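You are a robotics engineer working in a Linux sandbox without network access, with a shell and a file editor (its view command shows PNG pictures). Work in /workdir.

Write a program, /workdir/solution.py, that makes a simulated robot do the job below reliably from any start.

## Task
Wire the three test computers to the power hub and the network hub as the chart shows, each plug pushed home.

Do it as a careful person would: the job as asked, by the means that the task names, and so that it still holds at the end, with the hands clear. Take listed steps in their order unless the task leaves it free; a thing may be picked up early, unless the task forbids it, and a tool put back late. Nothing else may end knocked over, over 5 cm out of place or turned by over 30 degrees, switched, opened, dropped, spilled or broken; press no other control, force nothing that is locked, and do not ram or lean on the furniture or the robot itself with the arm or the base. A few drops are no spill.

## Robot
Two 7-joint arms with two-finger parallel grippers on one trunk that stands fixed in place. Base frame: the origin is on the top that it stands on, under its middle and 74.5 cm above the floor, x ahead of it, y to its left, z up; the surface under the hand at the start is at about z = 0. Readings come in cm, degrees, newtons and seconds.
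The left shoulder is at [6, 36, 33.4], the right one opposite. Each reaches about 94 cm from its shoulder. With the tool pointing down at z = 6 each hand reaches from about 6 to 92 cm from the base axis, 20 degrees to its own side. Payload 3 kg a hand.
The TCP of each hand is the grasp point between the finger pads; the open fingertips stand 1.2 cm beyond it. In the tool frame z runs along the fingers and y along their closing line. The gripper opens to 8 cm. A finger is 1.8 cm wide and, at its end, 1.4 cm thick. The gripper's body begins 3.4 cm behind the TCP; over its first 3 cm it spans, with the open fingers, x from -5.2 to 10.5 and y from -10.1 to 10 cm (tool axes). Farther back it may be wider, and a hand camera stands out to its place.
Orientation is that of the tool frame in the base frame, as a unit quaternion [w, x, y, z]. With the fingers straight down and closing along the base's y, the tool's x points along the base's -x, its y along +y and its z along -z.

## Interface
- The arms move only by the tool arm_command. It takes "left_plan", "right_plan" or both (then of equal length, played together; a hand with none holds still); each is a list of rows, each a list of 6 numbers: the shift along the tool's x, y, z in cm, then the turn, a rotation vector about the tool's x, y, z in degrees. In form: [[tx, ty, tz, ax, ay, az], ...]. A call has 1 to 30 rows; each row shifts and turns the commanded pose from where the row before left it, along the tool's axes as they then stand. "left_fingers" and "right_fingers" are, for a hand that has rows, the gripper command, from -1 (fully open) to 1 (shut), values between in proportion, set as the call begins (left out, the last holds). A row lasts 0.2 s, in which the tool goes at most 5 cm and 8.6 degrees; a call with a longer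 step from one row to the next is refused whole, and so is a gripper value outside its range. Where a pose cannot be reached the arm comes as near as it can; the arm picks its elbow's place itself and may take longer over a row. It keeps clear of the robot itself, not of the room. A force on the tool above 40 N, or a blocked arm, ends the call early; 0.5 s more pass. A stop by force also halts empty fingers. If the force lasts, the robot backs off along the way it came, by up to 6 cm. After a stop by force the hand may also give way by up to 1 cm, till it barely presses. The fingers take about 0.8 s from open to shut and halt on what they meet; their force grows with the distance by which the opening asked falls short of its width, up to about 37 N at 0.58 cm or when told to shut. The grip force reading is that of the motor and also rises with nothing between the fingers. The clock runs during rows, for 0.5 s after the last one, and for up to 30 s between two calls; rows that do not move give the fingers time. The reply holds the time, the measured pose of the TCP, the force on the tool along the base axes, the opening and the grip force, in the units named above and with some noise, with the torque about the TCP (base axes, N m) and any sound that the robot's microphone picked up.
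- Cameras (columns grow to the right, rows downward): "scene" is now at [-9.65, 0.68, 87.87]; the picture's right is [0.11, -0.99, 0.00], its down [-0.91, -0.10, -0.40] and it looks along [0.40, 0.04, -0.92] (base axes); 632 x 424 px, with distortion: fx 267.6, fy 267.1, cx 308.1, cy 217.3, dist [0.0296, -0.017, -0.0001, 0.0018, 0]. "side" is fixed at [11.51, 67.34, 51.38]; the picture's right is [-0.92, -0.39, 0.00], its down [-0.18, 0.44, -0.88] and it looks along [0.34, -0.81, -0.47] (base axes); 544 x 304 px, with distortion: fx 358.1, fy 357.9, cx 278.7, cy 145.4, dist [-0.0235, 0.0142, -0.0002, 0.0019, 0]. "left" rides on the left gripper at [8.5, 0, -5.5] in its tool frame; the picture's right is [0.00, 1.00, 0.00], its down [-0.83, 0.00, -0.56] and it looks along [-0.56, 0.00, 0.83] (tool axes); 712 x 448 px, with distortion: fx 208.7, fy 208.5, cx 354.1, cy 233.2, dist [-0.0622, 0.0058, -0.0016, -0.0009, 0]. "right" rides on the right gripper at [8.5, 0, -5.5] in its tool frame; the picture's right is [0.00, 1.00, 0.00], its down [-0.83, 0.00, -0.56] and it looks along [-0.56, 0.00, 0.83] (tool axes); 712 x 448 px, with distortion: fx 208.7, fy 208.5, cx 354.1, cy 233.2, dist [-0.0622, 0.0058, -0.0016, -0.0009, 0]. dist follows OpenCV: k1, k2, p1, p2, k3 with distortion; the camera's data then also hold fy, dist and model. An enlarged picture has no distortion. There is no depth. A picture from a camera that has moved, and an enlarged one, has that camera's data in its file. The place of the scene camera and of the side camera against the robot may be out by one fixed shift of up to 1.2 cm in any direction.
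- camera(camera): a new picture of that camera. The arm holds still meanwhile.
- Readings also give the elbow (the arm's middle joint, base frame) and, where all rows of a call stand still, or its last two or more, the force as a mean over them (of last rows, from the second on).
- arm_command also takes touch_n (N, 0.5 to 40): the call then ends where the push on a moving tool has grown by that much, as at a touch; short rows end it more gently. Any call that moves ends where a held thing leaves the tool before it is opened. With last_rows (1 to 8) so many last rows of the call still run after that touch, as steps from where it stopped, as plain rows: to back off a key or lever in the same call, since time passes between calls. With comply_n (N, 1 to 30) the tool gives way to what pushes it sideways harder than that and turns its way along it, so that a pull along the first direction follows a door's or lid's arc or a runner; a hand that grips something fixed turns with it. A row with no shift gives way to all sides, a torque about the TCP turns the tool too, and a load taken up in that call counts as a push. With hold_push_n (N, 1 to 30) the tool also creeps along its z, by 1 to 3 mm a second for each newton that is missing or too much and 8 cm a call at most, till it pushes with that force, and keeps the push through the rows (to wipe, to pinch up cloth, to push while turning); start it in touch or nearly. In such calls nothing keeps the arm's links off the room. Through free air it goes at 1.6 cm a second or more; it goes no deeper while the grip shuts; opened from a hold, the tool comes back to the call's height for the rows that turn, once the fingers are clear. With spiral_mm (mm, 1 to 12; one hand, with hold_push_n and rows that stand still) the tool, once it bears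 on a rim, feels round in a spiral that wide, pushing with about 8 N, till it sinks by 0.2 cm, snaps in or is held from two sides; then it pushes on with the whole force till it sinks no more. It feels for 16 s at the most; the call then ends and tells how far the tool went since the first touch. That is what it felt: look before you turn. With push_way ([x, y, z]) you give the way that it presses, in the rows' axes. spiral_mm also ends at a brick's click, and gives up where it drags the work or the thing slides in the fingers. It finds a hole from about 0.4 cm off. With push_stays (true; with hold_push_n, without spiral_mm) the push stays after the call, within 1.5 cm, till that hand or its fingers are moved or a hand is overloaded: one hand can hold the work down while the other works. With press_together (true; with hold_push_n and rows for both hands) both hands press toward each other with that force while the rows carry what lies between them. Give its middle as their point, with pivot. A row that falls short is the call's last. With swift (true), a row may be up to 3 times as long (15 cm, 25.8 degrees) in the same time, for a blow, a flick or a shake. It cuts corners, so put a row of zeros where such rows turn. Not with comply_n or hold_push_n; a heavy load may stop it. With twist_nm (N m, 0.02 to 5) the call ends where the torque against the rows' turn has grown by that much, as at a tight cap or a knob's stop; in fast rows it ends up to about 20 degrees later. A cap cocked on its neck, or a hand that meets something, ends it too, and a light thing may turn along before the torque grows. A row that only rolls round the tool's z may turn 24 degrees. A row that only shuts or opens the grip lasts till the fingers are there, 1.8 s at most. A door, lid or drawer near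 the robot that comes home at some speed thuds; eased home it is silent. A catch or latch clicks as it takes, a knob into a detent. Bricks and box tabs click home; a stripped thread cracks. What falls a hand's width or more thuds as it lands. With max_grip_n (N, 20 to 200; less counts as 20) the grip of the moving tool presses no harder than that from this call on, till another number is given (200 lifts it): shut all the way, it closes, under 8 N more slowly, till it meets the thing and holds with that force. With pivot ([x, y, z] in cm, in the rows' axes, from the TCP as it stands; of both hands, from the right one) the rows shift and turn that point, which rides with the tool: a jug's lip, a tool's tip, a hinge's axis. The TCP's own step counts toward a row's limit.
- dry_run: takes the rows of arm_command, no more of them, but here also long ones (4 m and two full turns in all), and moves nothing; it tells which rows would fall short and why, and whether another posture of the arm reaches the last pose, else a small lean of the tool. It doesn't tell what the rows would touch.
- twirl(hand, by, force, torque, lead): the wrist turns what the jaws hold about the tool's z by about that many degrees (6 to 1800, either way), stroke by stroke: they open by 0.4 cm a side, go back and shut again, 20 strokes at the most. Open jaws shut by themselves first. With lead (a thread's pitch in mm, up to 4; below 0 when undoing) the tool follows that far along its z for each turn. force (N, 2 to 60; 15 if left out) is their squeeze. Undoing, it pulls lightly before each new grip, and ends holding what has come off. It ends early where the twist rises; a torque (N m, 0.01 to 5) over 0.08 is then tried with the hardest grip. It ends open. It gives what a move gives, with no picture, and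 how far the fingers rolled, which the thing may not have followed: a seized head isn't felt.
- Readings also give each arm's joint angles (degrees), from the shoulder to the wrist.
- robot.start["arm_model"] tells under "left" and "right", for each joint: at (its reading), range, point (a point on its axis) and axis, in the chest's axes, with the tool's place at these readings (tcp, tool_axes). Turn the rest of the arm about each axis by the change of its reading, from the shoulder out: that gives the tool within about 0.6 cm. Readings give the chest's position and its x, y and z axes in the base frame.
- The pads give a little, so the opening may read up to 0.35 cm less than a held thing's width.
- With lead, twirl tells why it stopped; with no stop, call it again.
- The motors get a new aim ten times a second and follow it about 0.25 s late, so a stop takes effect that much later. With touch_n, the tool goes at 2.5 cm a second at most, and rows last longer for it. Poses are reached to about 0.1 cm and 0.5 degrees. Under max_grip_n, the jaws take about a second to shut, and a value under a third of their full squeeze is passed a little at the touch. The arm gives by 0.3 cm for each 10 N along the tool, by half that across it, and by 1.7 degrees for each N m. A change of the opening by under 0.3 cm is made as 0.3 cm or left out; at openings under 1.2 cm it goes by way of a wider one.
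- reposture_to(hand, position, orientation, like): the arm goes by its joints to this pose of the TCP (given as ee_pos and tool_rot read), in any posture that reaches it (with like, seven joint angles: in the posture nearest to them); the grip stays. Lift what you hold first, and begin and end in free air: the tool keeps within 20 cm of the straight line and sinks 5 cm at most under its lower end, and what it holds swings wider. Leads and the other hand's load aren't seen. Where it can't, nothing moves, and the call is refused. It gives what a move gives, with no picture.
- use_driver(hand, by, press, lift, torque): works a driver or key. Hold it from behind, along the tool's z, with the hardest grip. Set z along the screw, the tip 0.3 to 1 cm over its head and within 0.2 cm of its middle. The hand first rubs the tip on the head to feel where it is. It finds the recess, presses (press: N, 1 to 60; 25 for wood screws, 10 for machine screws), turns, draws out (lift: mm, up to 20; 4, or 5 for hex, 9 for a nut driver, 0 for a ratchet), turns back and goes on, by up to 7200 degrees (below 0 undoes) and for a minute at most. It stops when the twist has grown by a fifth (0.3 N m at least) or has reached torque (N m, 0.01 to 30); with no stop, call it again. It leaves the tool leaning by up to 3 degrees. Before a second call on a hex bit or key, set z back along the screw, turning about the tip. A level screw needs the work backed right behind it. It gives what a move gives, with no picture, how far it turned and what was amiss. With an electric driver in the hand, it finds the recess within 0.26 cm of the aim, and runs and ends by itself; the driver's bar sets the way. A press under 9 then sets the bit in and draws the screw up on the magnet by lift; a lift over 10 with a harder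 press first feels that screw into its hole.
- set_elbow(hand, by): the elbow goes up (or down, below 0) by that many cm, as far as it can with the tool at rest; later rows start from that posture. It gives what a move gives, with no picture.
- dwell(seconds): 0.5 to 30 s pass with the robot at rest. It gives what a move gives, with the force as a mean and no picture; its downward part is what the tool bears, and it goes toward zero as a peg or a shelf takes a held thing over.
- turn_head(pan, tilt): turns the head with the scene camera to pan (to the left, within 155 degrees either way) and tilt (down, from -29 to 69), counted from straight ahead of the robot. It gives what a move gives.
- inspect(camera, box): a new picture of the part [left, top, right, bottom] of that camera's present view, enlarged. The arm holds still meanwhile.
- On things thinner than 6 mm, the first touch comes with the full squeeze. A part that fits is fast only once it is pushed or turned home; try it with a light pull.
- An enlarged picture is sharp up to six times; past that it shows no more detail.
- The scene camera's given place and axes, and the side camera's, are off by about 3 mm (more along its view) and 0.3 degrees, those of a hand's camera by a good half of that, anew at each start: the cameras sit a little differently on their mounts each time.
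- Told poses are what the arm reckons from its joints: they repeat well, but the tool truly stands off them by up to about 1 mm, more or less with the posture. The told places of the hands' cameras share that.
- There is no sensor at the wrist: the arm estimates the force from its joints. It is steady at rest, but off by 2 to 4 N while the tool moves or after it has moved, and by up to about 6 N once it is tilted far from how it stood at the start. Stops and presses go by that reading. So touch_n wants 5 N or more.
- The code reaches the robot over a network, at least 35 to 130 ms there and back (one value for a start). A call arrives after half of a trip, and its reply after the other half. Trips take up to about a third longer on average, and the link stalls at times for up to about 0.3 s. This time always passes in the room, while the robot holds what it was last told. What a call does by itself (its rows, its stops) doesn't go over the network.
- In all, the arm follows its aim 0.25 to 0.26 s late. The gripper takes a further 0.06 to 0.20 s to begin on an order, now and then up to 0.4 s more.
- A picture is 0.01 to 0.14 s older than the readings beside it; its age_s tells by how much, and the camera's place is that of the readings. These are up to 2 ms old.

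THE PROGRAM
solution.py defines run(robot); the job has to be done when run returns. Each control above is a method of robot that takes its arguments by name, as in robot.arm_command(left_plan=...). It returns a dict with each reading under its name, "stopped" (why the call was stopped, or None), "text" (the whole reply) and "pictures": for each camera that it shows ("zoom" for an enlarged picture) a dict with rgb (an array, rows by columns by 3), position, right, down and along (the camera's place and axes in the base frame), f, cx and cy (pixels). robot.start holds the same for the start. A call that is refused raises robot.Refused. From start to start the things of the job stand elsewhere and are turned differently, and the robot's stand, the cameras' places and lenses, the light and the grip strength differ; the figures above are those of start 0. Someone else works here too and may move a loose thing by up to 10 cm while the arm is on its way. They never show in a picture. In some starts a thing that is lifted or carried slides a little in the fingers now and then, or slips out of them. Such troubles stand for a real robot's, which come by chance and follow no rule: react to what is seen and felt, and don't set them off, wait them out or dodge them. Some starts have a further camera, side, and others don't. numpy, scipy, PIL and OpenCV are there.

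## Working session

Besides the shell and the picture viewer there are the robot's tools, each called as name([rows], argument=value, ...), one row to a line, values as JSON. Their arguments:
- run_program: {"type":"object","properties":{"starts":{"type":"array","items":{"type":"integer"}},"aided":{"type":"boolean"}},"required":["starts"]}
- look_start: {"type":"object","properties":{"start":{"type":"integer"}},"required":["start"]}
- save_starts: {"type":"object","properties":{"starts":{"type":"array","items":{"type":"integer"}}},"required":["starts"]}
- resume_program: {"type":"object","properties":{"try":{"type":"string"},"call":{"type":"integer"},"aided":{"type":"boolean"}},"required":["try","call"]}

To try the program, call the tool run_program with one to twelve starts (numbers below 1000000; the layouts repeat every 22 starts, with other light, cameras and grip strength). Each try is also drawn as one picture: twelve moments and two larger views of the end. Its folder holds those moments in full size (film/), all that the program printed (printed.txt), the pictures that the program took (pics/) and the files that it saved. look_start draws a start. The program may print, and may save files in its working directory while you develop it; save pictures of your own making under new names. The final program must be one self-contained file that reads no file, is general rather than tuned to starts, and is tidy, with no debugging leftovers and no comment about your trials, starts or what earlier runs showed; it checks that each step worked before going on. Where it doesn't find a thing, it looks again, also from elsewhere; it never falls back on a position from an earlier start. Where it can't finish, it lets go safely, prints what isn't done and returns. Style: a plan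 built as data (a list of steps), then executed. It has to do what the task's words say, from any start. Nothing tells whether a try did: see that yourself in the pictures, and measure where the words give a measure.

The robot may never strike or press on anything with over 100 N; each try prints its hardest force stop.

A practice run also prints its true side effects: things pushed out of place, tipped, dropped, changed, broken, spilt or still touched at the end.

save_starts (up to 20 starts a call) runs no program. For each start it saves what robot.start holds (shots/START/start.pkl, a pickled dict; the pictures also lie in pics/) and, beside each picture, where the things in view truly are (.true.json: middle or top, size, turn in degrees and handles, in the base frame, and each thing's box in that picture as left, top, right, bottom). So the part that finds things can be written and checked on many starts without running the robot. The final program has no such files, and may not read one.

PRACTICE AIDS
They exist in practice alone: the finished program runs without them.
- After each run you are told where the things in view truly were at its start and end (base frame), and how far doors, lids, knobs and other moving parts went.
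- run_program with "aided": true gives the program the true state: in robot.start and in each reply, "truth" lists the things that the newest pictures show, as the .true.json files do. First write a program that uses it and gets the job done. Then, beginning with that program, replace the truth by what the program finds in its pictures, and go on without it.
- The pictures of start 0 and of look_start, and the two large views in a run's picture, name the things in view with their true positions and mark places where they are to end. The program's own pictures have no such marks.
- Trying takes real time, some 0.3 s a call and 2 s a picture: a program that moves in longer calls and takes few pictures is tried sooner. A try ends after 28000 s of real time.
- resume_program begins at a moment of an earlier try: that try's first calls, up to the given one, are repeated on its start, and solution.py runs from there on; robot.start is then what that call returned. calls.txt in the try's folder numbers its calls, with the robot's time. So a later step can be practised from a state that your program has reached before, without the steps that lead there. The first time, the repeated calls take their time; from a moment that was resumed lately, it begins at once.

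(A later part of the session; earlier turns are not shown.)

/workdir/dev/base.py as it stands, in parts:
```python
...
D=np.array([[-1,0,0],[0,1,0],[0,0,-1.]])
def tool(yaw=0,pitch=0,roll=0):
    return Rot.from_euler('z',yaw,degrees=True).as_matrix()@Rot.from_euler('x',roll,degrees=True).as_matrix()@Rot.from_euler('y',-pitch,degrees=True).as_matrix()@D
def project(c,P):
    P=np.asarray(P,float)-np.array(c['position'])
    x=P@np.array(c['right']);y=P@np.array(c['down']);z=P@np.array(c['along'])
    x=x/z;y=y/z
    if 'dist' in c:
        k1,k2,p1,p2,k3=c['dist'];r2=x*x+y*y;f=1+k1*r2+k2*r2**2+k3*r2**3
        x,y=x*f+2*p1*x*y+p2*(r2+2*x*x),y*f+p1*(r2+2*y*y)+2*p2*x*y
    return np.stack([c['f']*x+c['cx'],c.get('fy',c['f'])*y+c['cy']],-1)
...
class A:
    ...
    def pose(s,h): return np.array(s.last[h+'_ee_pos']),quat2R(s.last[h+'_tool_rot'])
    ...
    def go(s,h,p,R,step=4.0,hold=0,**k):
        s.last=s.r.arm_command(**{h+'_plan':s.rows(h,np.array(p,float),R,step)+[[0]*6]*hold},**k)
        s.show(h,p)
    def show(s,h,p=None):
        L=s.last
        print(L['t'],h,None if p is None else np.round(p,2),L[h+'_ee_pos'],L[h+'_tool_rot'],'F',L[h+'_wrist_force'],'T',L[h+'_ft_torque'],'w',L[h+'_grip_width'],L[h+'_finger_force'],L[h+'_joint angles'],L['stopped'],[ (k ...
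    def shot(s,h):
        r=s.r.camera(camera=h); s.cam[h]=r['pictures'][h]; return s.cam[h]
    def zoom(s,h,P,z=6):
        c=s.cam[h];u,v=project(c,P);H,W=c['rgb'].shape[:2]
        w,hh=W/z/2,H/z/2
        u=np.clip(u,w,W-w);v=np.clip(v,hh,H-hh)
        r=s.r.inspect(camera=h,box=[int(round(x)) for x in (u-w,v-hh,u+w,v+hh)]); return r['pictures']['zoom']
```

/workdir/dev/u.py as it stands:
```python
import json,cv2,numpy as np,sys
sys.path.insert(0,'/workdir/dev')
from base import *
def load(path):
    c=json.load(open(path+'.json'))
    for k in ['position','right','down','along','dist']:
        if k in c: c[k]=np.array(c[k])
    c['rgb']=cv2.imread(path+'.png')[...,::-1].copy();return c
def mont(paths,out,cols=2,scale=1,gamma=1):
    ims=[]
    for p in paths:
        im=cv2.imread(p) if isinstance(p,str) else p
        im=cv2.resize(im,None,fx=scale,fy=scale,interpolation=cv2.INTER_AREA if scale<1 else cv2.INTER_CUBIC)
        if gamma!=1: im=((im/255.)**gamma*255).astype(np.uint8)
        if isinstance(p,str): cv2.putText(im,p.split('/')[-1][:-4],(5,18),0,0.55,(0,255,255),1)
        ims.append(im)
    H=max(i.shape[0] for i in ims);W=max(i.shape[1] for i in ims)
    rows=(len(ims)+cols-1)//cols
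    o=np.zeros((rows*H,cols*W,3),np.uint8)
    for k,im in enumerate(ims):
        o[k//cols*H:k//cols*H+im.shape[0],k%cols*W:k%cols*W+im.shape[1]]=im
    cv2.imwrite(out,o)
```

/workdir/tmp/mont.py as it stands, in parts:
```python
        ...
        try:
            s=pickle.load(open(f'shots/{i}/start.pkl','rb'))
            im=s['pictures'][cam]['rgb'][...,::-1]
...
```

View /workdir/tmp/a.png

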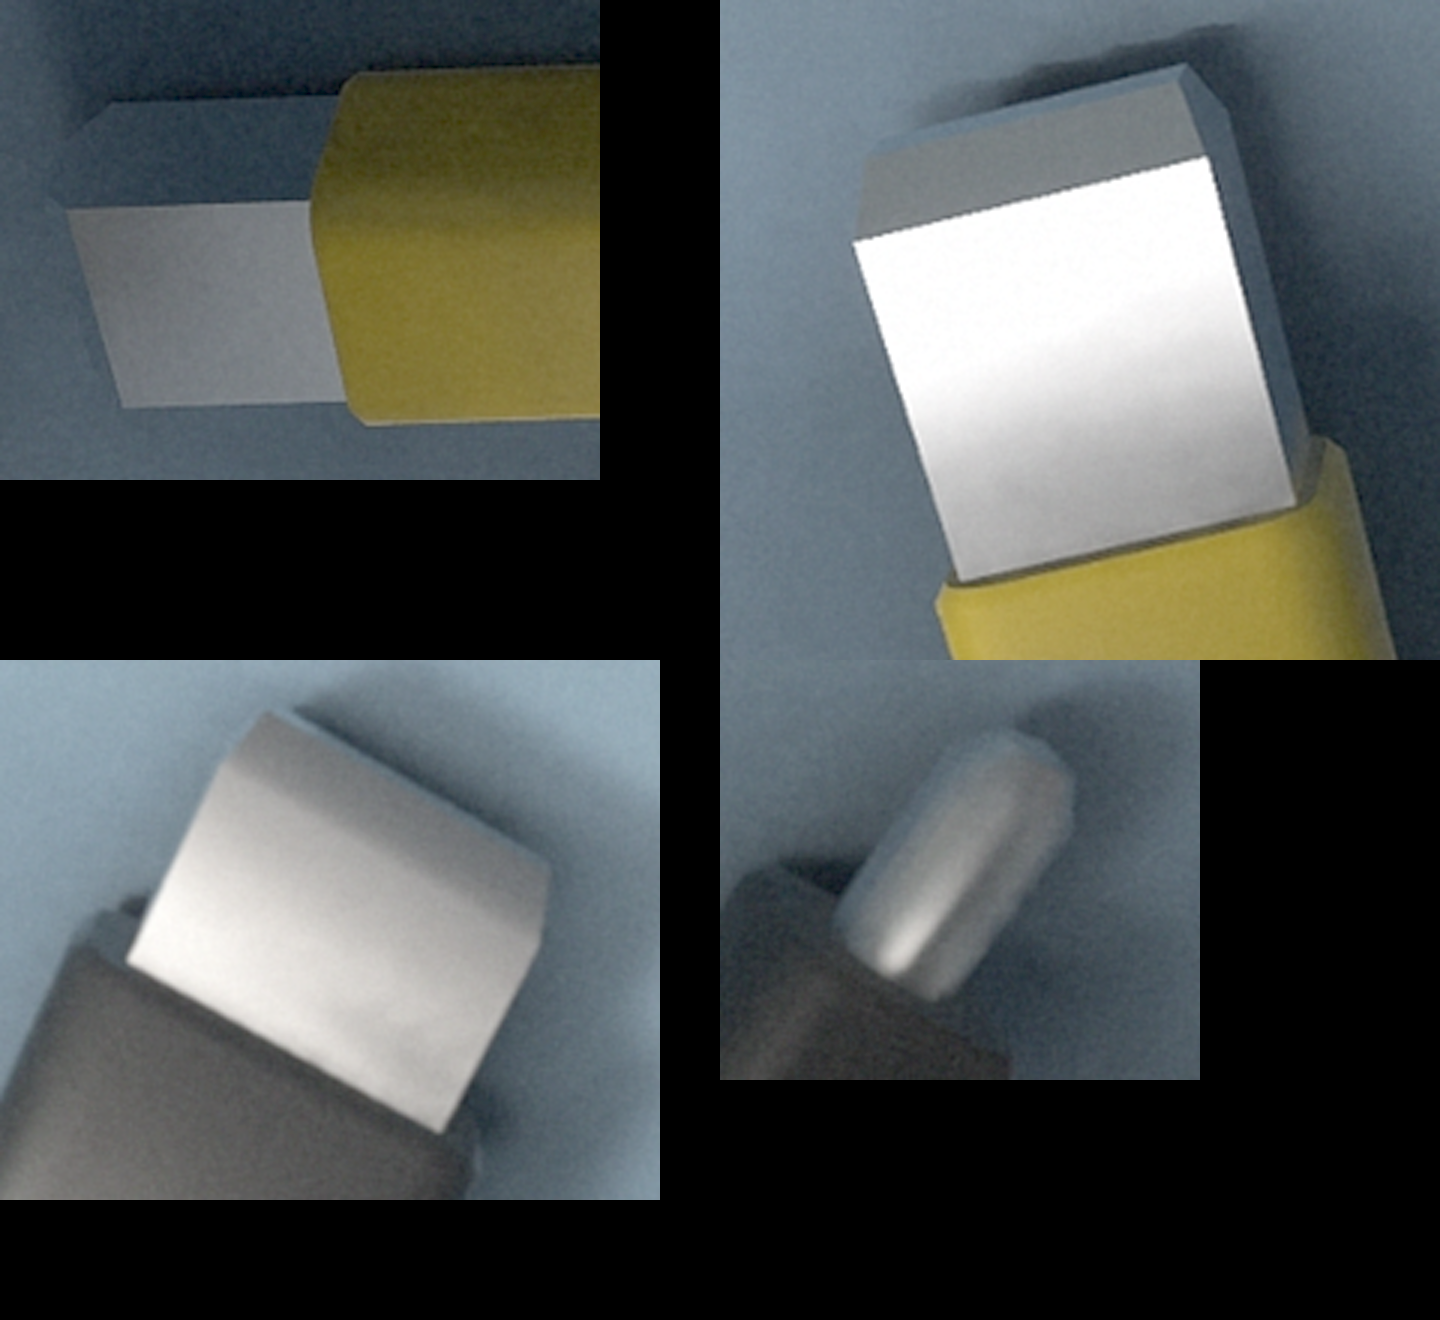

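```bash
cd /workdir; cp dev/base.py solution.py; cat >> solution.py <<'E'
def hd(a): return np.array([np.cos(np.radians(a)),np.sin(np.radians(a)),0])
def fing(w): return 1-w/4
def run(robot):
    a=A(robot)
    a.go('left',[40,35,35],tool())
    c=np.array([32.1,-19.0,0])-0.3*hd(11)
    a.go('right',c+[0,0,15],tool(11),right_fingers=fing(3.0))
    a.go('right',c+[0,0,4],tool(11),hold=1)
    a.shot('right');a.zoom('right',c+[0,0,0.6],4)
    a.go('right',c+[0,0,1.4],tool(11),step=1,hold=2)
    a.shot('right');a.zoom('right',c+[0,0,0.6],6)
    a.go('right',c+[0,0,1.4],tool(11),hold=5,right_fingers=1)
    a.shot('right');a.zoom('right',c+[0,0,0.6],6)
    a.go('right',c+[0,0,6],tool(11),step=2,hold=2)
    a.shot('right');a.zoom('right',c+[0,0,5.2],6)
    p=np.array([36.5,-16.95,4.15+0.8])
    a.go('right',p,tool(0),step=2,hold=2)
    a.shot('right');a.zoom('right',p+[0.5,0,-0.8],6)
    a.go('left',[37,12,20],tool(-90))
    a.go('left',[37,8,9],tool(-90),hold=1)
    a.shot('left');a.zoom('left',p+[0.5,0,-0.8],6)
    for i in range(10):
        a.go('right',p+[0.8+0.2*i,0,0],tool(0),step=0.2,hold=3,touch_n=15)
        if i in(3,6,9):
            a.shot('right');a.zoom('right',p+[2.5,0,-0.8],6);a.zoom('left',p+[2,0,-0.8],6)
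    print(a.last['text'])
E
```

```text
(no output)
```

run_program(starts=[0])

```text
start 0: the program ran to its end; ended at 36 s after 40 calls; force stops 0; side effects: rig plug lan0 is still touched; picture: runs/005_start0/film.png
truly, at the start (base frame, cm): power lead middle [22.8, 20.4, 0.3]; flat power plug middle [32.9, 19.6, 0.5], turned -108.0 degrees; round power plug middle [31.5, 15.2, 0.6], turned -108.0 degrees; power lead middle [21.8, 5.9, 0.3]; flat power plug middle [32.1, 8.2, 0.5], turned -85.0 degrees; round power plug middle [31.1, 4.7, 0.6], turned -81.0 degrees; power lead middle [24.3, -2.3, 0.3]; flat power plug middle [33.9, -0.8, 0.5], turned -91.0 degrees; round power plug middle [34.3, -4.4, 0.6], turned -91.0 degrees; red patch lead middle [22.7, -23.2, 0.3]; red patch plug middle [32.1, -19.0, 0.6], turned -79.0 degrees; red patch plug middle [33.0, -23.5, 0.6], turned -79.0 degrees; yellow patch lead middle [24.0, -30.2, 0.3]; yellow patch plug middle [34.0, -27.5, 0.6], turned -88.0 degrees; yellow patch plug middle [34.1, -32.1, 0.6], turned -88.0 degrees; blue patch lead middle [23.2, -9.1, 0.3]
truly, at the end (base frame, cm): power lead middle [22.8, 20.4, 0.3]; flat power plug middle [32.9, 19.6, 0.5], turned -108.0 degrees; round power plug middle [31.5, 15.2, 0.6], turned -108.0 degrees; power lead middle [21.8, 5.9, 0.3]; flat power plug middle [32.1, 8.2, 0.5], turned -85.0 degrees; round power plug middle [31.1, 4.7, 0.6], turned -81.0 degrees; power lead middle [24.3, -2.3, 0.3]; flat power plug middle [33.9, -0.8, 0.5], turned -91.0 degrees; round power plug middle [34.3, -4.4, 0.6], turned -91.0 degrees; red patch lead middle [27.9, -16.6, 1.3]; red patch plug middle [39.4, -16.9, 4.2], turned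 -89.0 degrees; red patch plug middle [34.3, -23.6, 0.6], turned -112.0 degrees; yellow patch lead middle [24.0, -30.2, 0.3]; yellow patch plug middle [34.0, -27.5, 0.6], turned -88.0 degrees; yellow patch plug middle [34.1, -32.1, 0.6], turned -88.0 degrees; blue patch lead middle [23.2, -9.1, 0.3]
 T [-0.06, -0.22, -0.03] w 1.32 37.1 [16.2, 12.4, 10.9, 159.8, -16.7, 8.5, 43.2] None []
23.6 right [ 37.7  -16.95   4.95] [37.71, -16.93, 4.9] [0.0, -0.001, 1.0, 0.004] F [-2.6, 1.9, 2.1] T [-0.05, -0.12, -0.09] w 1.32 36.9 [15.3, 12.8, 11.6, 159.6, -15.9, 8.0, 42.2] None []
25.0 right [ 37.9  -16.95   4.95] [37.86, -16.84, 4.95] [0.0, 0.002, 1.0, -0.001] F [-3.5, 3.3, -0.9] T [-0.01, -0.05, 0.01] w 1.32 37.0 [16.2, 12.8, 10.9, 159.1, -16.4, 8.8, 43.2] None []
27.1 right [ 38.1  -16.95   4.95] [37.95, -16.83, 4.95] [-0.001, -0.003, 1.0, -0.001] F [-9.6, 7.9, 0.3] T [-0.11, -0.17, 0.2] w 1.32 37.0 [15.9, 12.8, 11.1, 159.0, -16.4, 8.9, 42.6] None []
28.7 right [ 38.3  -16.95   4.95] [38.31, -16.86, 4.96] [-0.001, -0.005, 1.0, 0.0] F [-9.4, 13.8, 1.8] T [-0.16, -0.1, 0.36] w 1.32 36.7 [15.4, 13.1, 11.3, 158.5, -16.2, 9.0, 41.9] None []
30.4 right [ 38.5  -16.95   4.95] [38.36, -16.84, 4.94] [0.003, 0.0, 1.0, 0.002] F [-12.1, 14.7, -1.0] T [-0.02, -0.12, 0.45] w 1.32 37.1 [15.9, 13.2, 10.7, 158.6, -16.5, 8.4, 42.6] None []
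32.4 right [ 38.7  -16.95   4.95] [38.48, -16.85, 4.94] [-0.003, -0.003, 1.0, -0.003] F [-17.9, 17.4, 2.0] T [0.13, -0.18, 0.37] w 1.32 36.8 [15.2, 13.2, 11.5, 158.0, -15.8, 9.9, 41.7] None []
34.3 right [ 38.9  -16.95   4.95] [38.78, -16.84, 4.95] [-0.001, 0.0, 1.0, 0.004] F [-19.0, 20.0, 1.3] T [0.01, -0.03, 0.24] w 1.32 37.2 [14.4, 13.5, 12.0, 157.9, -15.2, 9.0, 41.0] None []
35.9 right [ 39.1  -16.95   4.95] [38.99, -16.88, 4.94] [0.001, -0.001, 1.0, -0.001] F [-24.0, 23.4, 2.2] T [0.08, 0.02, 0.35] w 1.32 36.8 [15.4, 13.6, 10.9, 157.5, -16.3, 9.4, 41.9] None [('heard', 'snap')]
t: 35.9
left_ee_pos: [37.1, 8.03, 9.01]
left_tool_rot: [0.003, 0.706, 0.708, -0.001]
left_wrist_force: [0.3, 2.2, 2.8]
left_mean force: [0.21, 2.23, 2.75]
left_ft_torque: [-0.18, 0.1, -0.02]
left_grip_width: 8.01
left_finger_force: 0.1
left_joint angles: [43.7, 8.6, -1.6, 152.9, 1.0, 18.2, -48.7]
left_elbow: [15.5, 27.3, 63.41]
right_ee_pos: [38.99, -16.88, 4.94]
right_tool_rot: [0.001, -0.001, 1.0, -0.001]
right_wrist_force: [-24.0, 23.4, 2.2]
right_mean force: [-24.3, 23.37, 2.1]
right_ft_torque: [0.08, 0.02, 0.35]
right_grip_width: 1.32
right_finger_force: 36.8
right_joint angles: [15.4, 13.6, 10.9, 157.5, -16.3, 9.4, 41.9]
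right_elbow: [20.4, -30.4, 62.19]
right joints allow a turn about the tool's z of: [140.0, -290.0]
chest position: [-0.0, -0.0, 33.38]
chest axes: [[1.0, 0.0, 0.0], [0.0, 1.0, 0.0], [0.0, 0.0, 1.0]]
head pan, tilt: [6.1, 66.3]
heard: snap
```

```bash
cd /workdir; head -24 runs/005_start0/printed.txt | cut -c1-200; python3 - <<'E'
import sys,glob;sys.path.insert(0,'dev')
from u import *
z=sorted(glob.glob('runs/005_start0/pics/*zoom.png'))
mont(z[:6],'tmp/a.png',2,gamma=0.75);mont(z[6:],'tmp/b.png',2,gamma=0.75)
E
```

```text
2.0 left [40 35 35] [39.93, 34.98, 34.99] [0.001, 0.0, 1.0, -0.002] F [0.1, 0.3, 0.6] T [-0.07, -0.22, 0.11] w 8.01 0.1 [9.3, -39.2, -6.8, 152.0, -4.5, 66.9, 5.7] None []
4.0 right [ 31.81 -19.06  15.  ] [31.72, -19.12, 15.03] [0.002, -0.094, 0.996, 0.001] F [-1.1, 1.5, 1.9] T [0.15, -0.1, -0.11] w 3.01 0.1 [20.5, -20.8, 16.5, 172.5, 12.5, 27.8, 14.1] None []
5.5 right [ 31.81 -19.06   4.  ] [31.82, -19.01, 3.97] [-0.002, -0.097, 0.995, -0.001] F [0.4, 1.6, 2.4] T [0.05, 0.0, 0.12] w 3.01 0.0 [23.4, 10.5, 3.1, 168.5, -24.4, 1.4, 39.7] None []
7.4 right [ 31.81 -19.06   1.4 ] [31.78, -19.1, 1.38] [0.0, -0.097, 0.995, -0.001] F [0.1, 0.9, 1.4] T [0.23, -0.07, 0.29] w 3.01 0.0 [34.1, 17.9, -7.5, 166.7, -26.2, -5.0, 42.0] None []
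9.6 right [ 31.81 -19.06   1.4 ] [31.89, -19.1, 1.37] [0.001, -0.097, 0.995, -0.001] F [0.1, 0.2, 2.3] T [0.27, -0.02, 0.2] w 1.32 36.9 [33.9, 17.9, -7.3, 166.6, -26.3, -4.8, 42.0] None []
11.5 right [ 31.81 -19.06   6.  ] [31.75, -19.04, 6.02] [-0.001, -0.092, 0.996, 0.002] F [0.0, 0.6, -0.6] T [0.16, 0.16, -0.11] w 1.32 37.1 [10.3, 4.7, 18.8, 170.6, -13.4, 5.1, 31.8] None []
13.4 right [ 36.5  -16.95   4.95] [36.52, -16.88, 4.92] [0.0, -0.002, 1.0, -0.001] F [-1.1, 0.2, 0.1] T [0.19, -0.12, 0.05] w 1.32 37.3 [17.3, 11.8, 10.5, 161.1, -17.3, 7.6, 44.5] None []
16.7 left [37 12 20] [36.94, 11.94, 20.02] [-0.002, 0.709, 0.705, -0.001] F [0.3, 0.9, 0.2] T [-0.32, -0.19, -0.04] w 8.01 0.0 [41.9, -13.9, -4.3, 156.1, -1.7, 38.0, -51.2] None []
18.2 left [37  8  9] [37.1, 8.03, 9.01] [0.003, 0.706, 0.708, -0.001] F [0.5, 2.1, 2.7] T [-0.16, 0.13, -0.03] w 8.01 0.0 [43.7, 8.6, -1.6, 152.9, 1.0, 18.2, -48.7] None []
20.5 right [ 37.3  -16.95   4.95] [37.29, -16.97, 4.92] [0.0, -0.001, 1.0, -0.001] F [-1.9, 1.6, 0.5] T [-0.18, -0.22, 0.08] w 1.32 36.9 [16.5, 12.4, 10.6, 160.0, -17.0, 8.2, 43.6] None []
22.1 right [ 37.5  -16.95   4.95] [37.51, -16.94, 5.01] [0.0, -0.001, 1.0, -0.001] F [-2.8, 0.5, -0.2] T [-0.06, -0.22, -0.03] w 1.32 37.1 [16.2, 12.4, 10.9, 159.8, -16.7, 8.5, 43.2] None []
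23.6 right [ 37.7  -16.95   4.95] [37.71, -16.93, 4.9] [0.0, -0.001, 1.0, 0.004] F [-2.6, 1.9, 2.1] T [-0.05, -0.12, -0.09] w 1.32 36.9 [15.3, 12.8, 11.6, 159.6, -15.9, 8.0, 42.2] None []
25.0 right [ 37.9  -16.95   4.95] [37.86, -16.84, 4.95] [0.0, 0.002, 1.0, -0.001] F [-3.5, 3.3, -0.9] T [-0.01, -0.05, 0.01] w 1.32 37.0 [16.2, 12.8, 10.9, 159.1, -16.4, 8.8, 43.2] None []
27.1 right [ 38.1  -16.95   4.95] [37.95, -16.83, 4.95] [-0.001, -0.003, 1.0, -0.001] F [-9.6, 7.9, 0.3] T [-0.11, -0.17, 0.2] w 1.32 37.0 [15.9, 12.8, 11.1, 159.0, -16.4, 8.9, 42.6] None []
28.7 right [ 38.3  -16.95   4.95] [38.31, -16.86, 4.96] [-0.001, -0.005, 1.0, 0.0] F [-9.4, 13.8, 1.8] T [-0.16, -0.1, 0.36] w 1.32 36.7 [15.4, 13.1, 11.3, 158.5, -16.2, 9.0, 41.9] None []
30.4 right [ 38.5  -16.95   4.95] [38.36, -16.84, 4.94] [0.003, 0.0, 1.0, 0.002] F [-12.1, 14.7, -1.0] T [-0.02, -0.12, 0.45] w 1.32 37.1 [15.9, 13.2, 10.7, 158.6, -16.5, 8.4, 42.6] None []
32.4 right [ 38.7  -16.95   4.95] [38.48, -16.85, 4.94] [-0.003, -0.003, 1.0, -0.003] F [-17.9, 17.4, 2.0] T [0.13, -0.18, 0.37] w 1.32 36.8 [15.2, 13.2, 11.5, 158.0, -15.8, 9.9, 41.7] None []
34.3 right [ 38.9  -16.95   4.95] [38.78, -16.84, 4.95] [-0.001, 0.0, 1.0, 0.004] F [-19.0, 20.0, 1.3] T [0.01, -0.03, 0.24] w 1.32 37.2 [14.4, 13.5, 12.0, 157.9, -15.2, 9.0, 41.0] None []
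35.9 right [ 39.1  -16.95   4.95] [38.99, -16.88, 4.94] [0.001, -0.001, 1.0, -0.001] F [-24.0, 23.4, 2.2] T [0.08, 0.02, 0.35] w 1.32 36.8 [15.4, 13.6, 10.9, 157.5, -16.3, 9.4, 41.9] None [('heard', '
t: 35.9
left_ee_pos: [37.1, 8.03, 9.01]
left_tool_rot: [0.003, 0.706, 0.708, -0.001]
left_wrist_force: [0.3, 2.2, 2.8]
left_mean force: [0.21, 2.23, 2.75]
```

View /workdir/tmp/a.png

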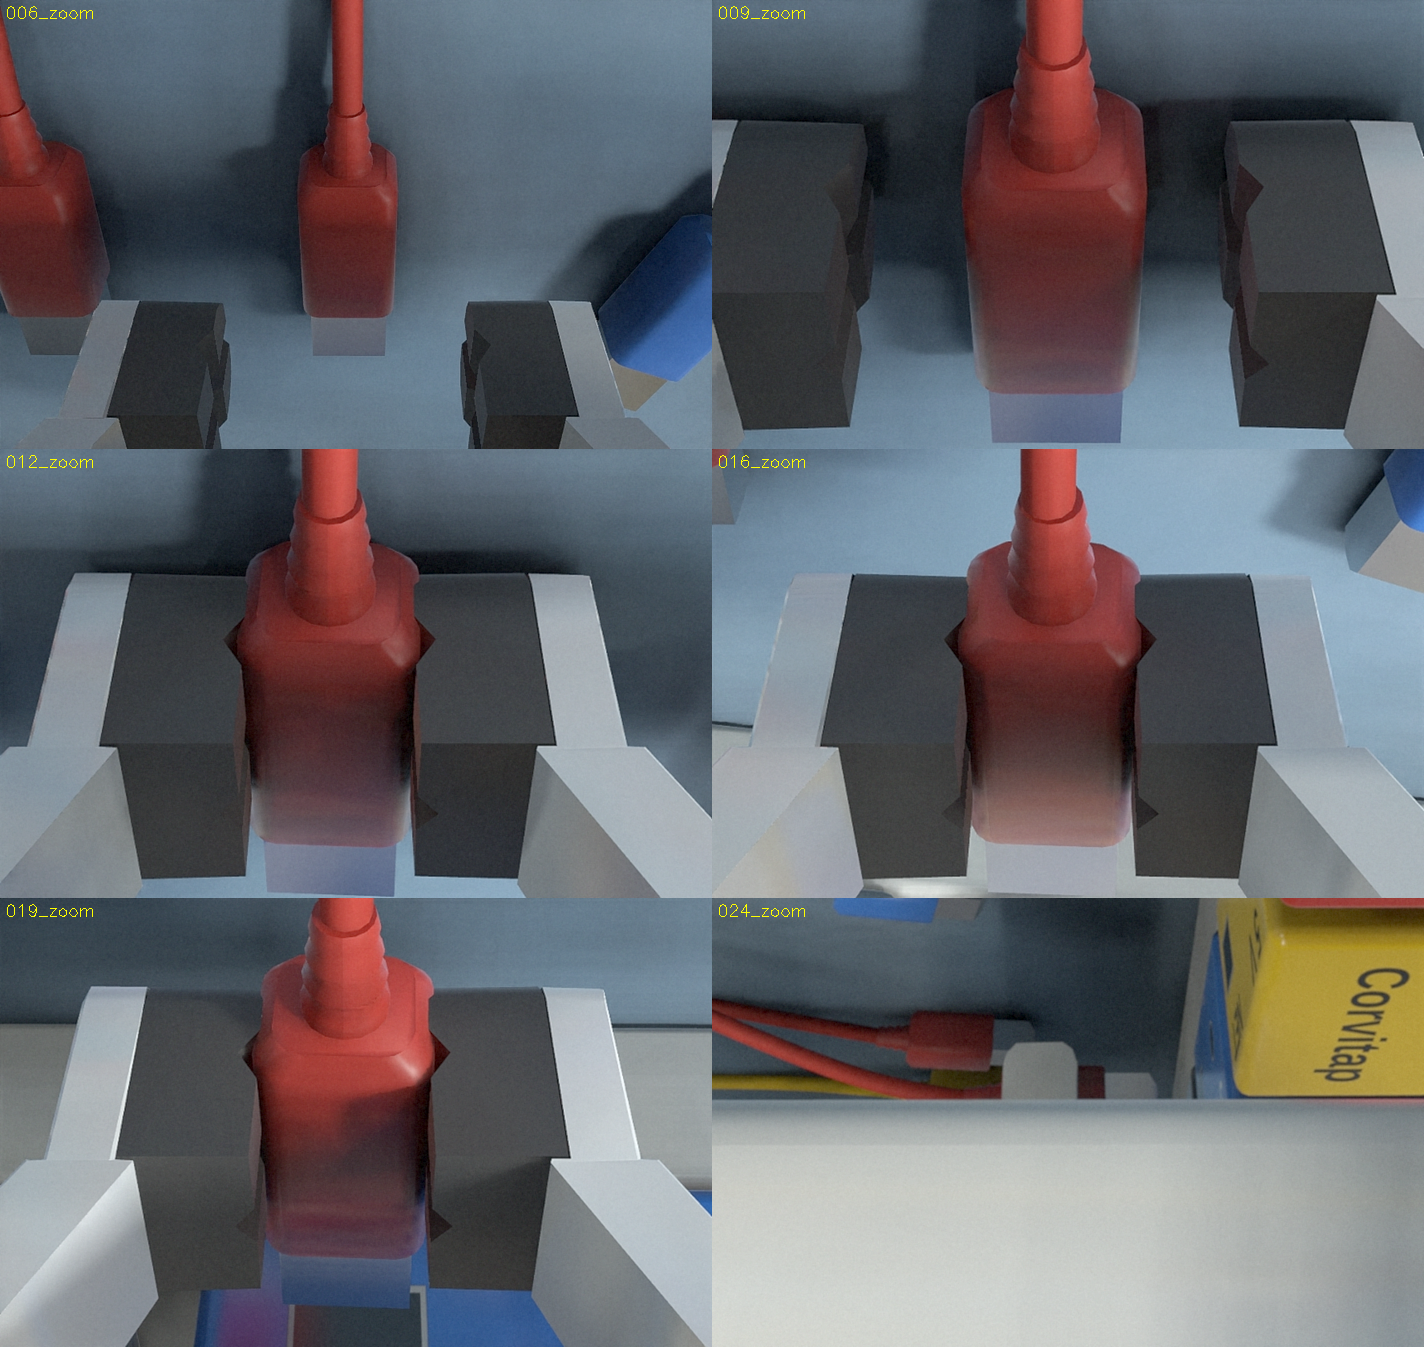

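View /workdir/tmp/b.png

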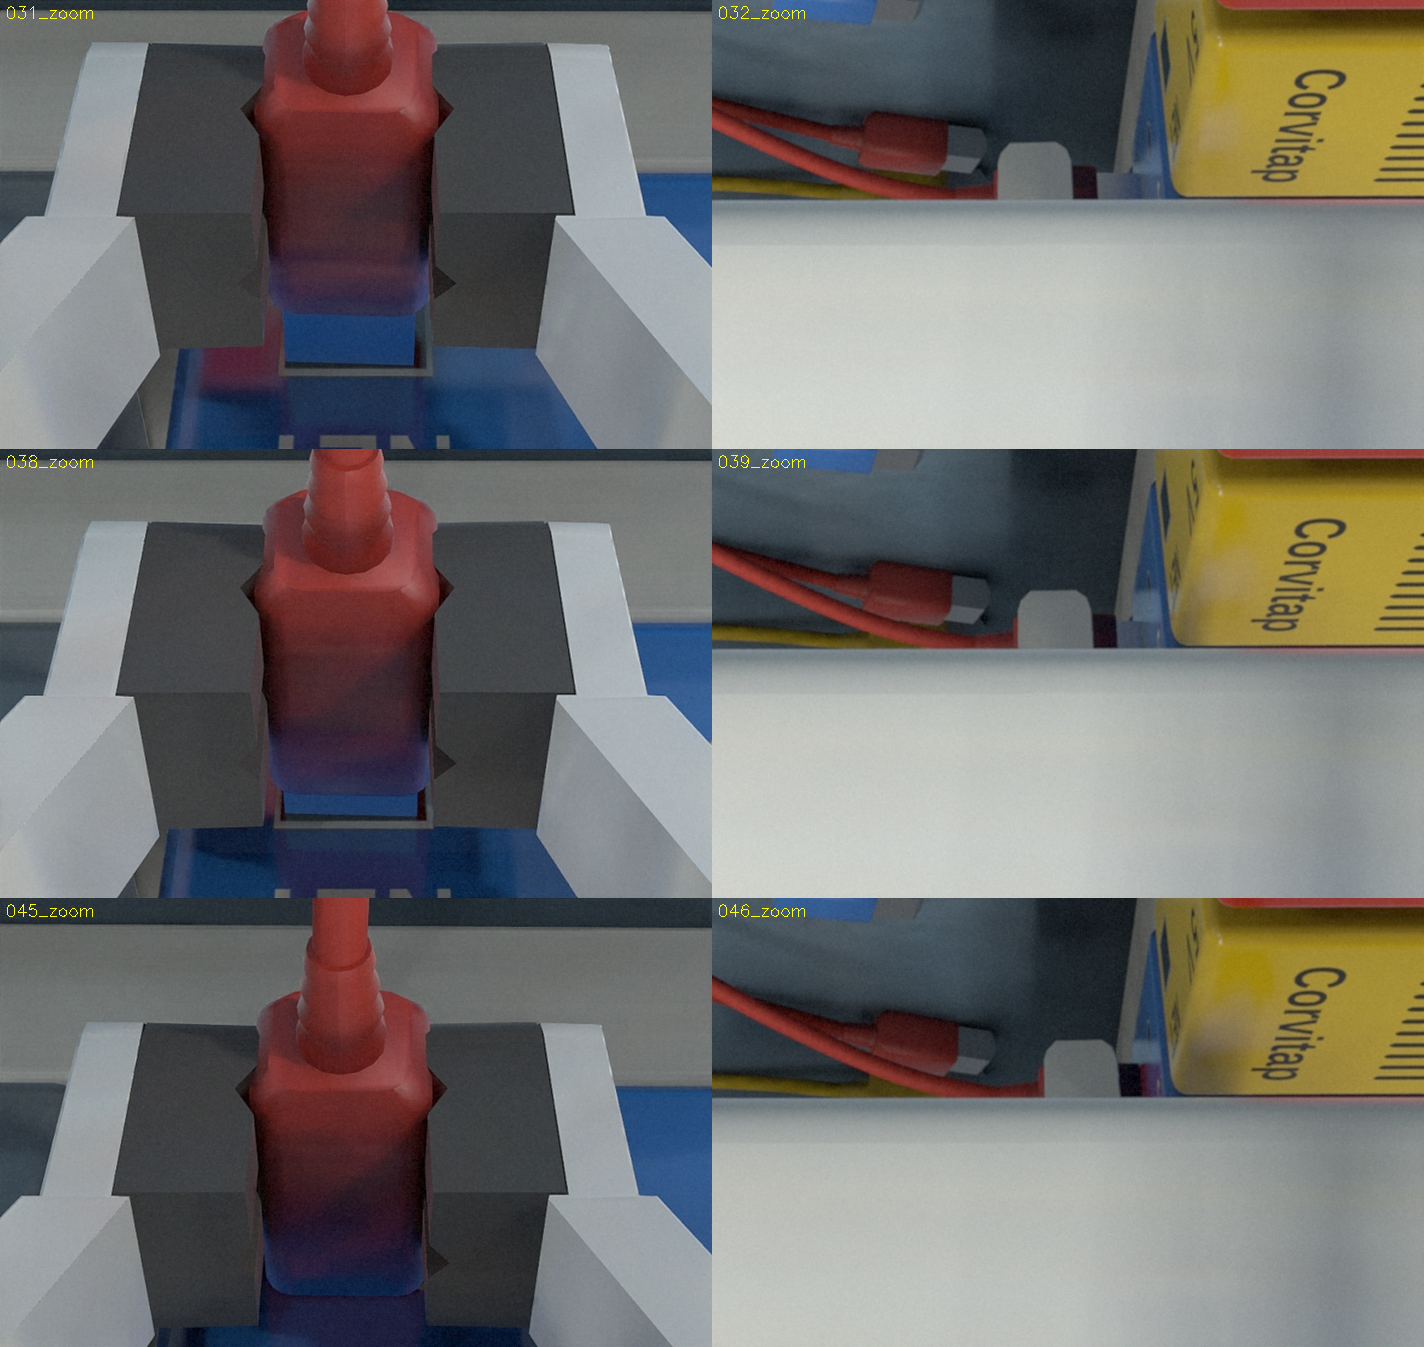

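```bash
cd /workdir; cat > tmp/ortho.py <<'E'
import sys,glob,pickle;sys.path.insert(0,'dev')
from u import *
def ortho(c,x0,x1,y0,y1,z,res):
    xs=np.arange(x1,x0,-res);ys=np.arange(y1,y0,-res)
    X,Y=np.meshgrid(xs,ys,indexing='ij')
    uv=project(c,np.stack([X,Y,np.full_like(X,z)],-1)).astype(np.float32)
    return cv2.remap(c['rgb'],uv[...,0],uv[...,1],cv2.INTER_LINEAR)
ims=[]
for i in range(22):
    s=pickle.load(open(f'shots/{i}/start.pkl','rb'))
    c=s['pictures']['scene']
    im=ortho(c,10,80,-75,35,6.2,0.25)[...,::-1].copy()
    for x in range(20,80,10): cv2.line(im,(0,int((80-x)*4)),(8,int((80-x)*4)),(0,255,255))
    cv2.putText(im,str(i),(15,25),0,0.8,(0,255,255),2);ims.append(im)
    o=ortho(c,30,65,-50,25,6.2,0.25).astype(float)
    hsv=cv2.cvtColor(o.astype(np.uint8),cv2.COLOR_RGB2HSV).astype(int)
    out=[]
    for m in [((hsv[...,0]<8)|(hsv[...,0]>170))&(hsv[...,1]>130),(abs(hsv[...,0]-25)<8)&(hsv[...,1]>130),(abs(hsv[...,0]-108)<10)&(hsv[...,1]>170)]:
        m=cv2.morphologyEx(m.astype(np.uint8),cv2.MORPH_CLOSE,np.ones((7,7)));m=cv2.morphologyEx(m,cv2.MORPH_OPEN,np.ones((11,11)))
        n,l,st,ce=cv2.connectedComponentsWithStats(m)
        if n>1:
            k=1+np.argmax(st[1:,4]);out.append((65-ce[k][1]*.25,25-ce[k][0]*.25))
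    out=np.array(out);d=out[0]-out[-1]
    print(i,np.round(out,1).tolist(),round(np.degrees(np.arctan2(-d[0],d[1])),1))
mont(ims,'tmp/a.png',4)
E
python3 tmp/ortho.py
```

```text
0 [[44.0, 1.2], [44.0, -6.8], [43.8, -14.7]] -0.9
1 [[49.6, -4.3], [49.6, -12.2], [49.3, -20.2]] -1.0
2 [[44.0, 0.8], [43.9, -7.0], [43.8, -15.1]] -0.9
3 [[44.7, 1.2], [44.8, -6.7], [44.7, -14.8]] -0.1
4 [[50.5, -4.1], [50.6, -12.1], [50.3, -20.1]] -0.6
5 [[45.2, 0.5], [45.3, -7.5], [45.1, -15.5]] -0.1
6 [[49.7, 0.8], [49.7, -7.0], [49.5, -15.0]] -0.6
7 [[49.6, -4.4], [49.5, -12.3], [49.3, -20.3]] -0.9
8 [[45.1, 1.5], [45.2, -6.5], [44.9, -14.4]] -0.9
9 [[48.8, -3.3], [48.7, -11.3], [48.6, -19.4]] -0.5
10 [[45.1, 1.4], [45.2, -6.7], [45.1, -14.6]] 0.1
11 [[44.1, 1.3], [44.1, -6.7], [43.9, -14.7]] -0.9
12 [[48.9, -23.0], [49.0, -31.1], [48.7, -39.0]] -0.6
13 [[48.9, -3.3], [48.9, -11.2], [48.6, -19.2]] -1.0
14 [[43.8, 0.6], [43.8, -7.2], [43.5, -15.2]] -1.1
15 [[44.2, 0.6], [44.3, -7.2], [44.0, -15.3]] -0.8
16 [[49.6, -13.0], [49.8, -21.0], [49.5, -29.3]] -0.5
17 [[44.9, 0.6], [44.9, -7.3], [44.7, -15.3]] -0.6
18 [[42.9, -9.1], [43.0, -17.1], [42.8, -25.1]] -0.5
19 [[50.6, -3.5], [50.6, -11.6], [50.6, -19.6]] -0.1
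20 [[44.2, 1.2], [44.3, -6.7], [44.0, -14.7]] -0.6
21 [[43.7, 1.6], [43.6, -6.3], [43.4, -14.4]] -1.1
```

View /workdir/tmp/a.png

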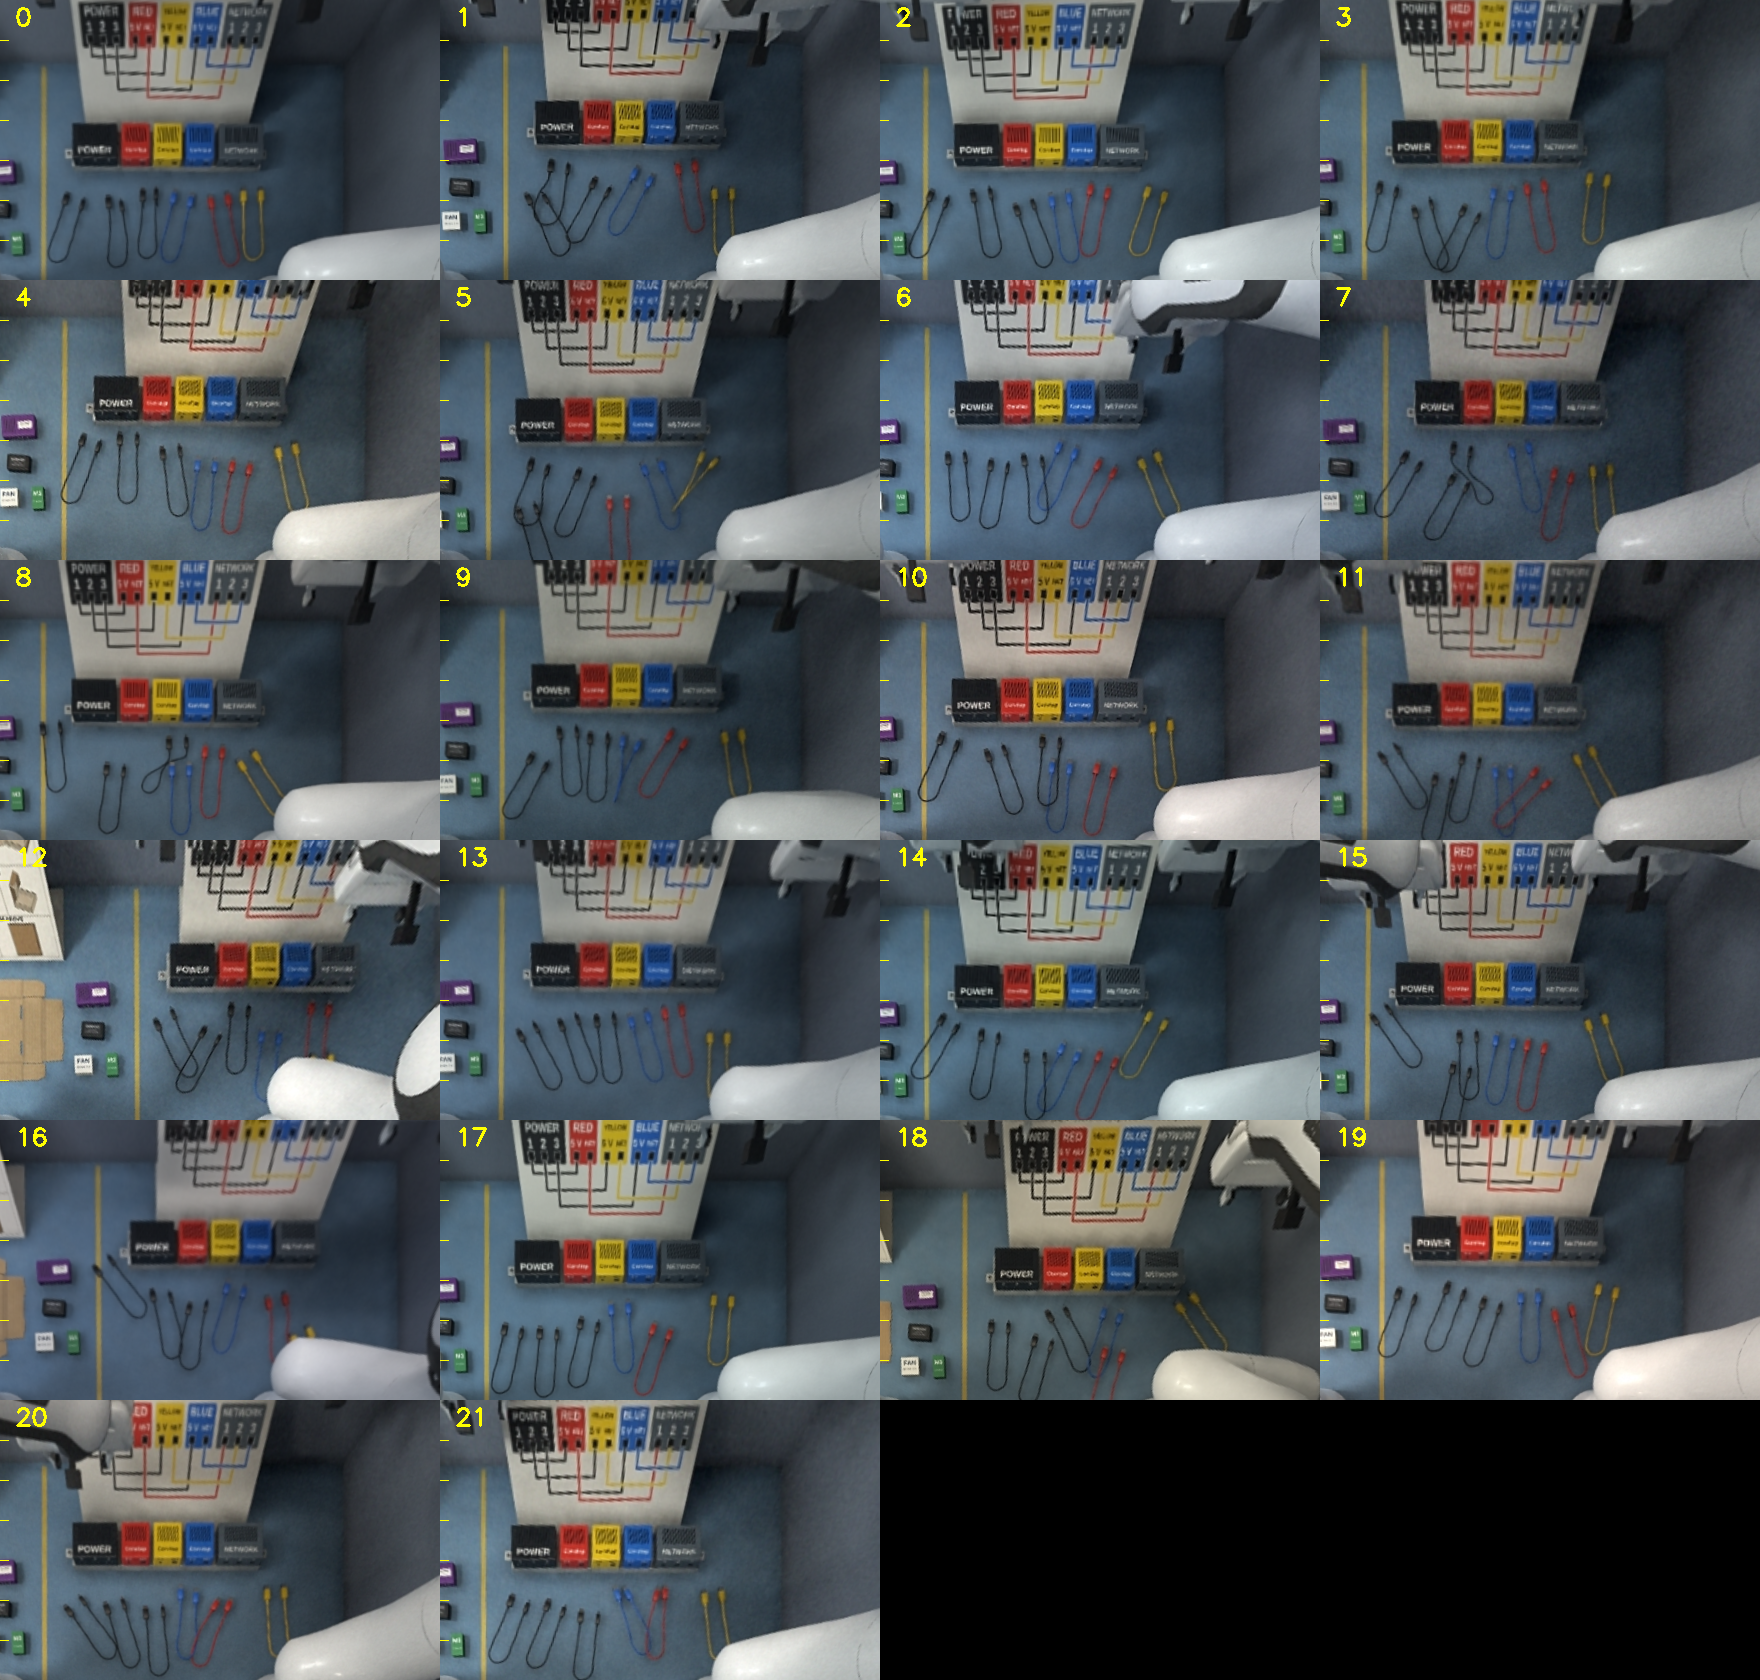

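```bash
cd /workdir; cp dev/base.py solution.py; cat >> solution.py <<'E'
def fing(w): return 1-w/4
def run(robot):
    a=A(robot)
    a.go('left',[40,35,35],tool())
    a.go('right',[36,-10,12],tool())
    def rel(rows,**k):
        a.last=robot.arm_command(right_plan=rows,**k); L=a.last
        p,R=a.pose('right')
        print(rows[0],len(rows),k,L['t'],p,np.round(Rot.from_matrix(R@D.T).as_rotvec(degrees=True),2),L['right_wrist_force'],L.get('right_mean force'),L['right_grip_width'])
    for i in range(4): rel([[0]*6])
    rel([[0]*6]*5)
    for i in range(2):
        a.last=robot.dwell(seconds=0.5);a.show('right')
    for i in range(2):
        r=robot.camera(camera='right');print(r['text'],r.get('right_ee_pos'),r['pictures']['right']['position'],list(r))
    for i in range(5): rel([[0,0.05,0,0,0,0]])
    for i in range(5): rel([[0,-0.05,0,0,0,0]])
    for i in range(3): rel([[0,0,0.05,0,0,0]])
    for i in range(3): rel([[0,0,-0.05,0,0,0]])
    for i in range(4):
        rel([[3,3,-2,0,0,0]]*3);rel([[-3,-3,2,0,0,0]]*3+[[0]*6]*2)
    for w in (8,4,1.5,0):
        rel([[0]*6]*3,right_fingers=fing(w))
        c=a.shot('right');p,R=a.pose('right')
        if w<2: a.zoom('right',p,5)
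        else:
            a.zoom('right',p+R[:,1]*(w/2+0.7),6);a.zoom('right',p-R[:,1]*(w/2+0.7),6)
    for tgt,yaw,pitch in [([26.4,-41.5,1.4],27,0),([27,-46.4,1.4],4,0),([24,-26.5,1.4],-13,0),([22,-36,1.4],0,0),([22,-36,1.4],0,-20),([22.6,16.9,1.4],16,0),([39.6,25.5,1.4],5,0),([45,10.5,1.4],38,0),([20,0,1.4],0,0),([15,0,1.4],0,0)]:
        p0,R0=a.pose('right');t=np.array(tgt);R=tool(yaw,pitch)
        rows=[list(R0.T@(t+[0,0,10]-p0))+list(Rot.from_matrix(R0.T@R).as_rotvec(degrees=True)),list(R.T@[0,0,-10])+[0,0,0]]
        r=robot.dry_run(right_plan=[[float(v) for v in q] for q in rows]);print(tgt,r['text'],[k for k in r])
E
```

```text
(no output)
```

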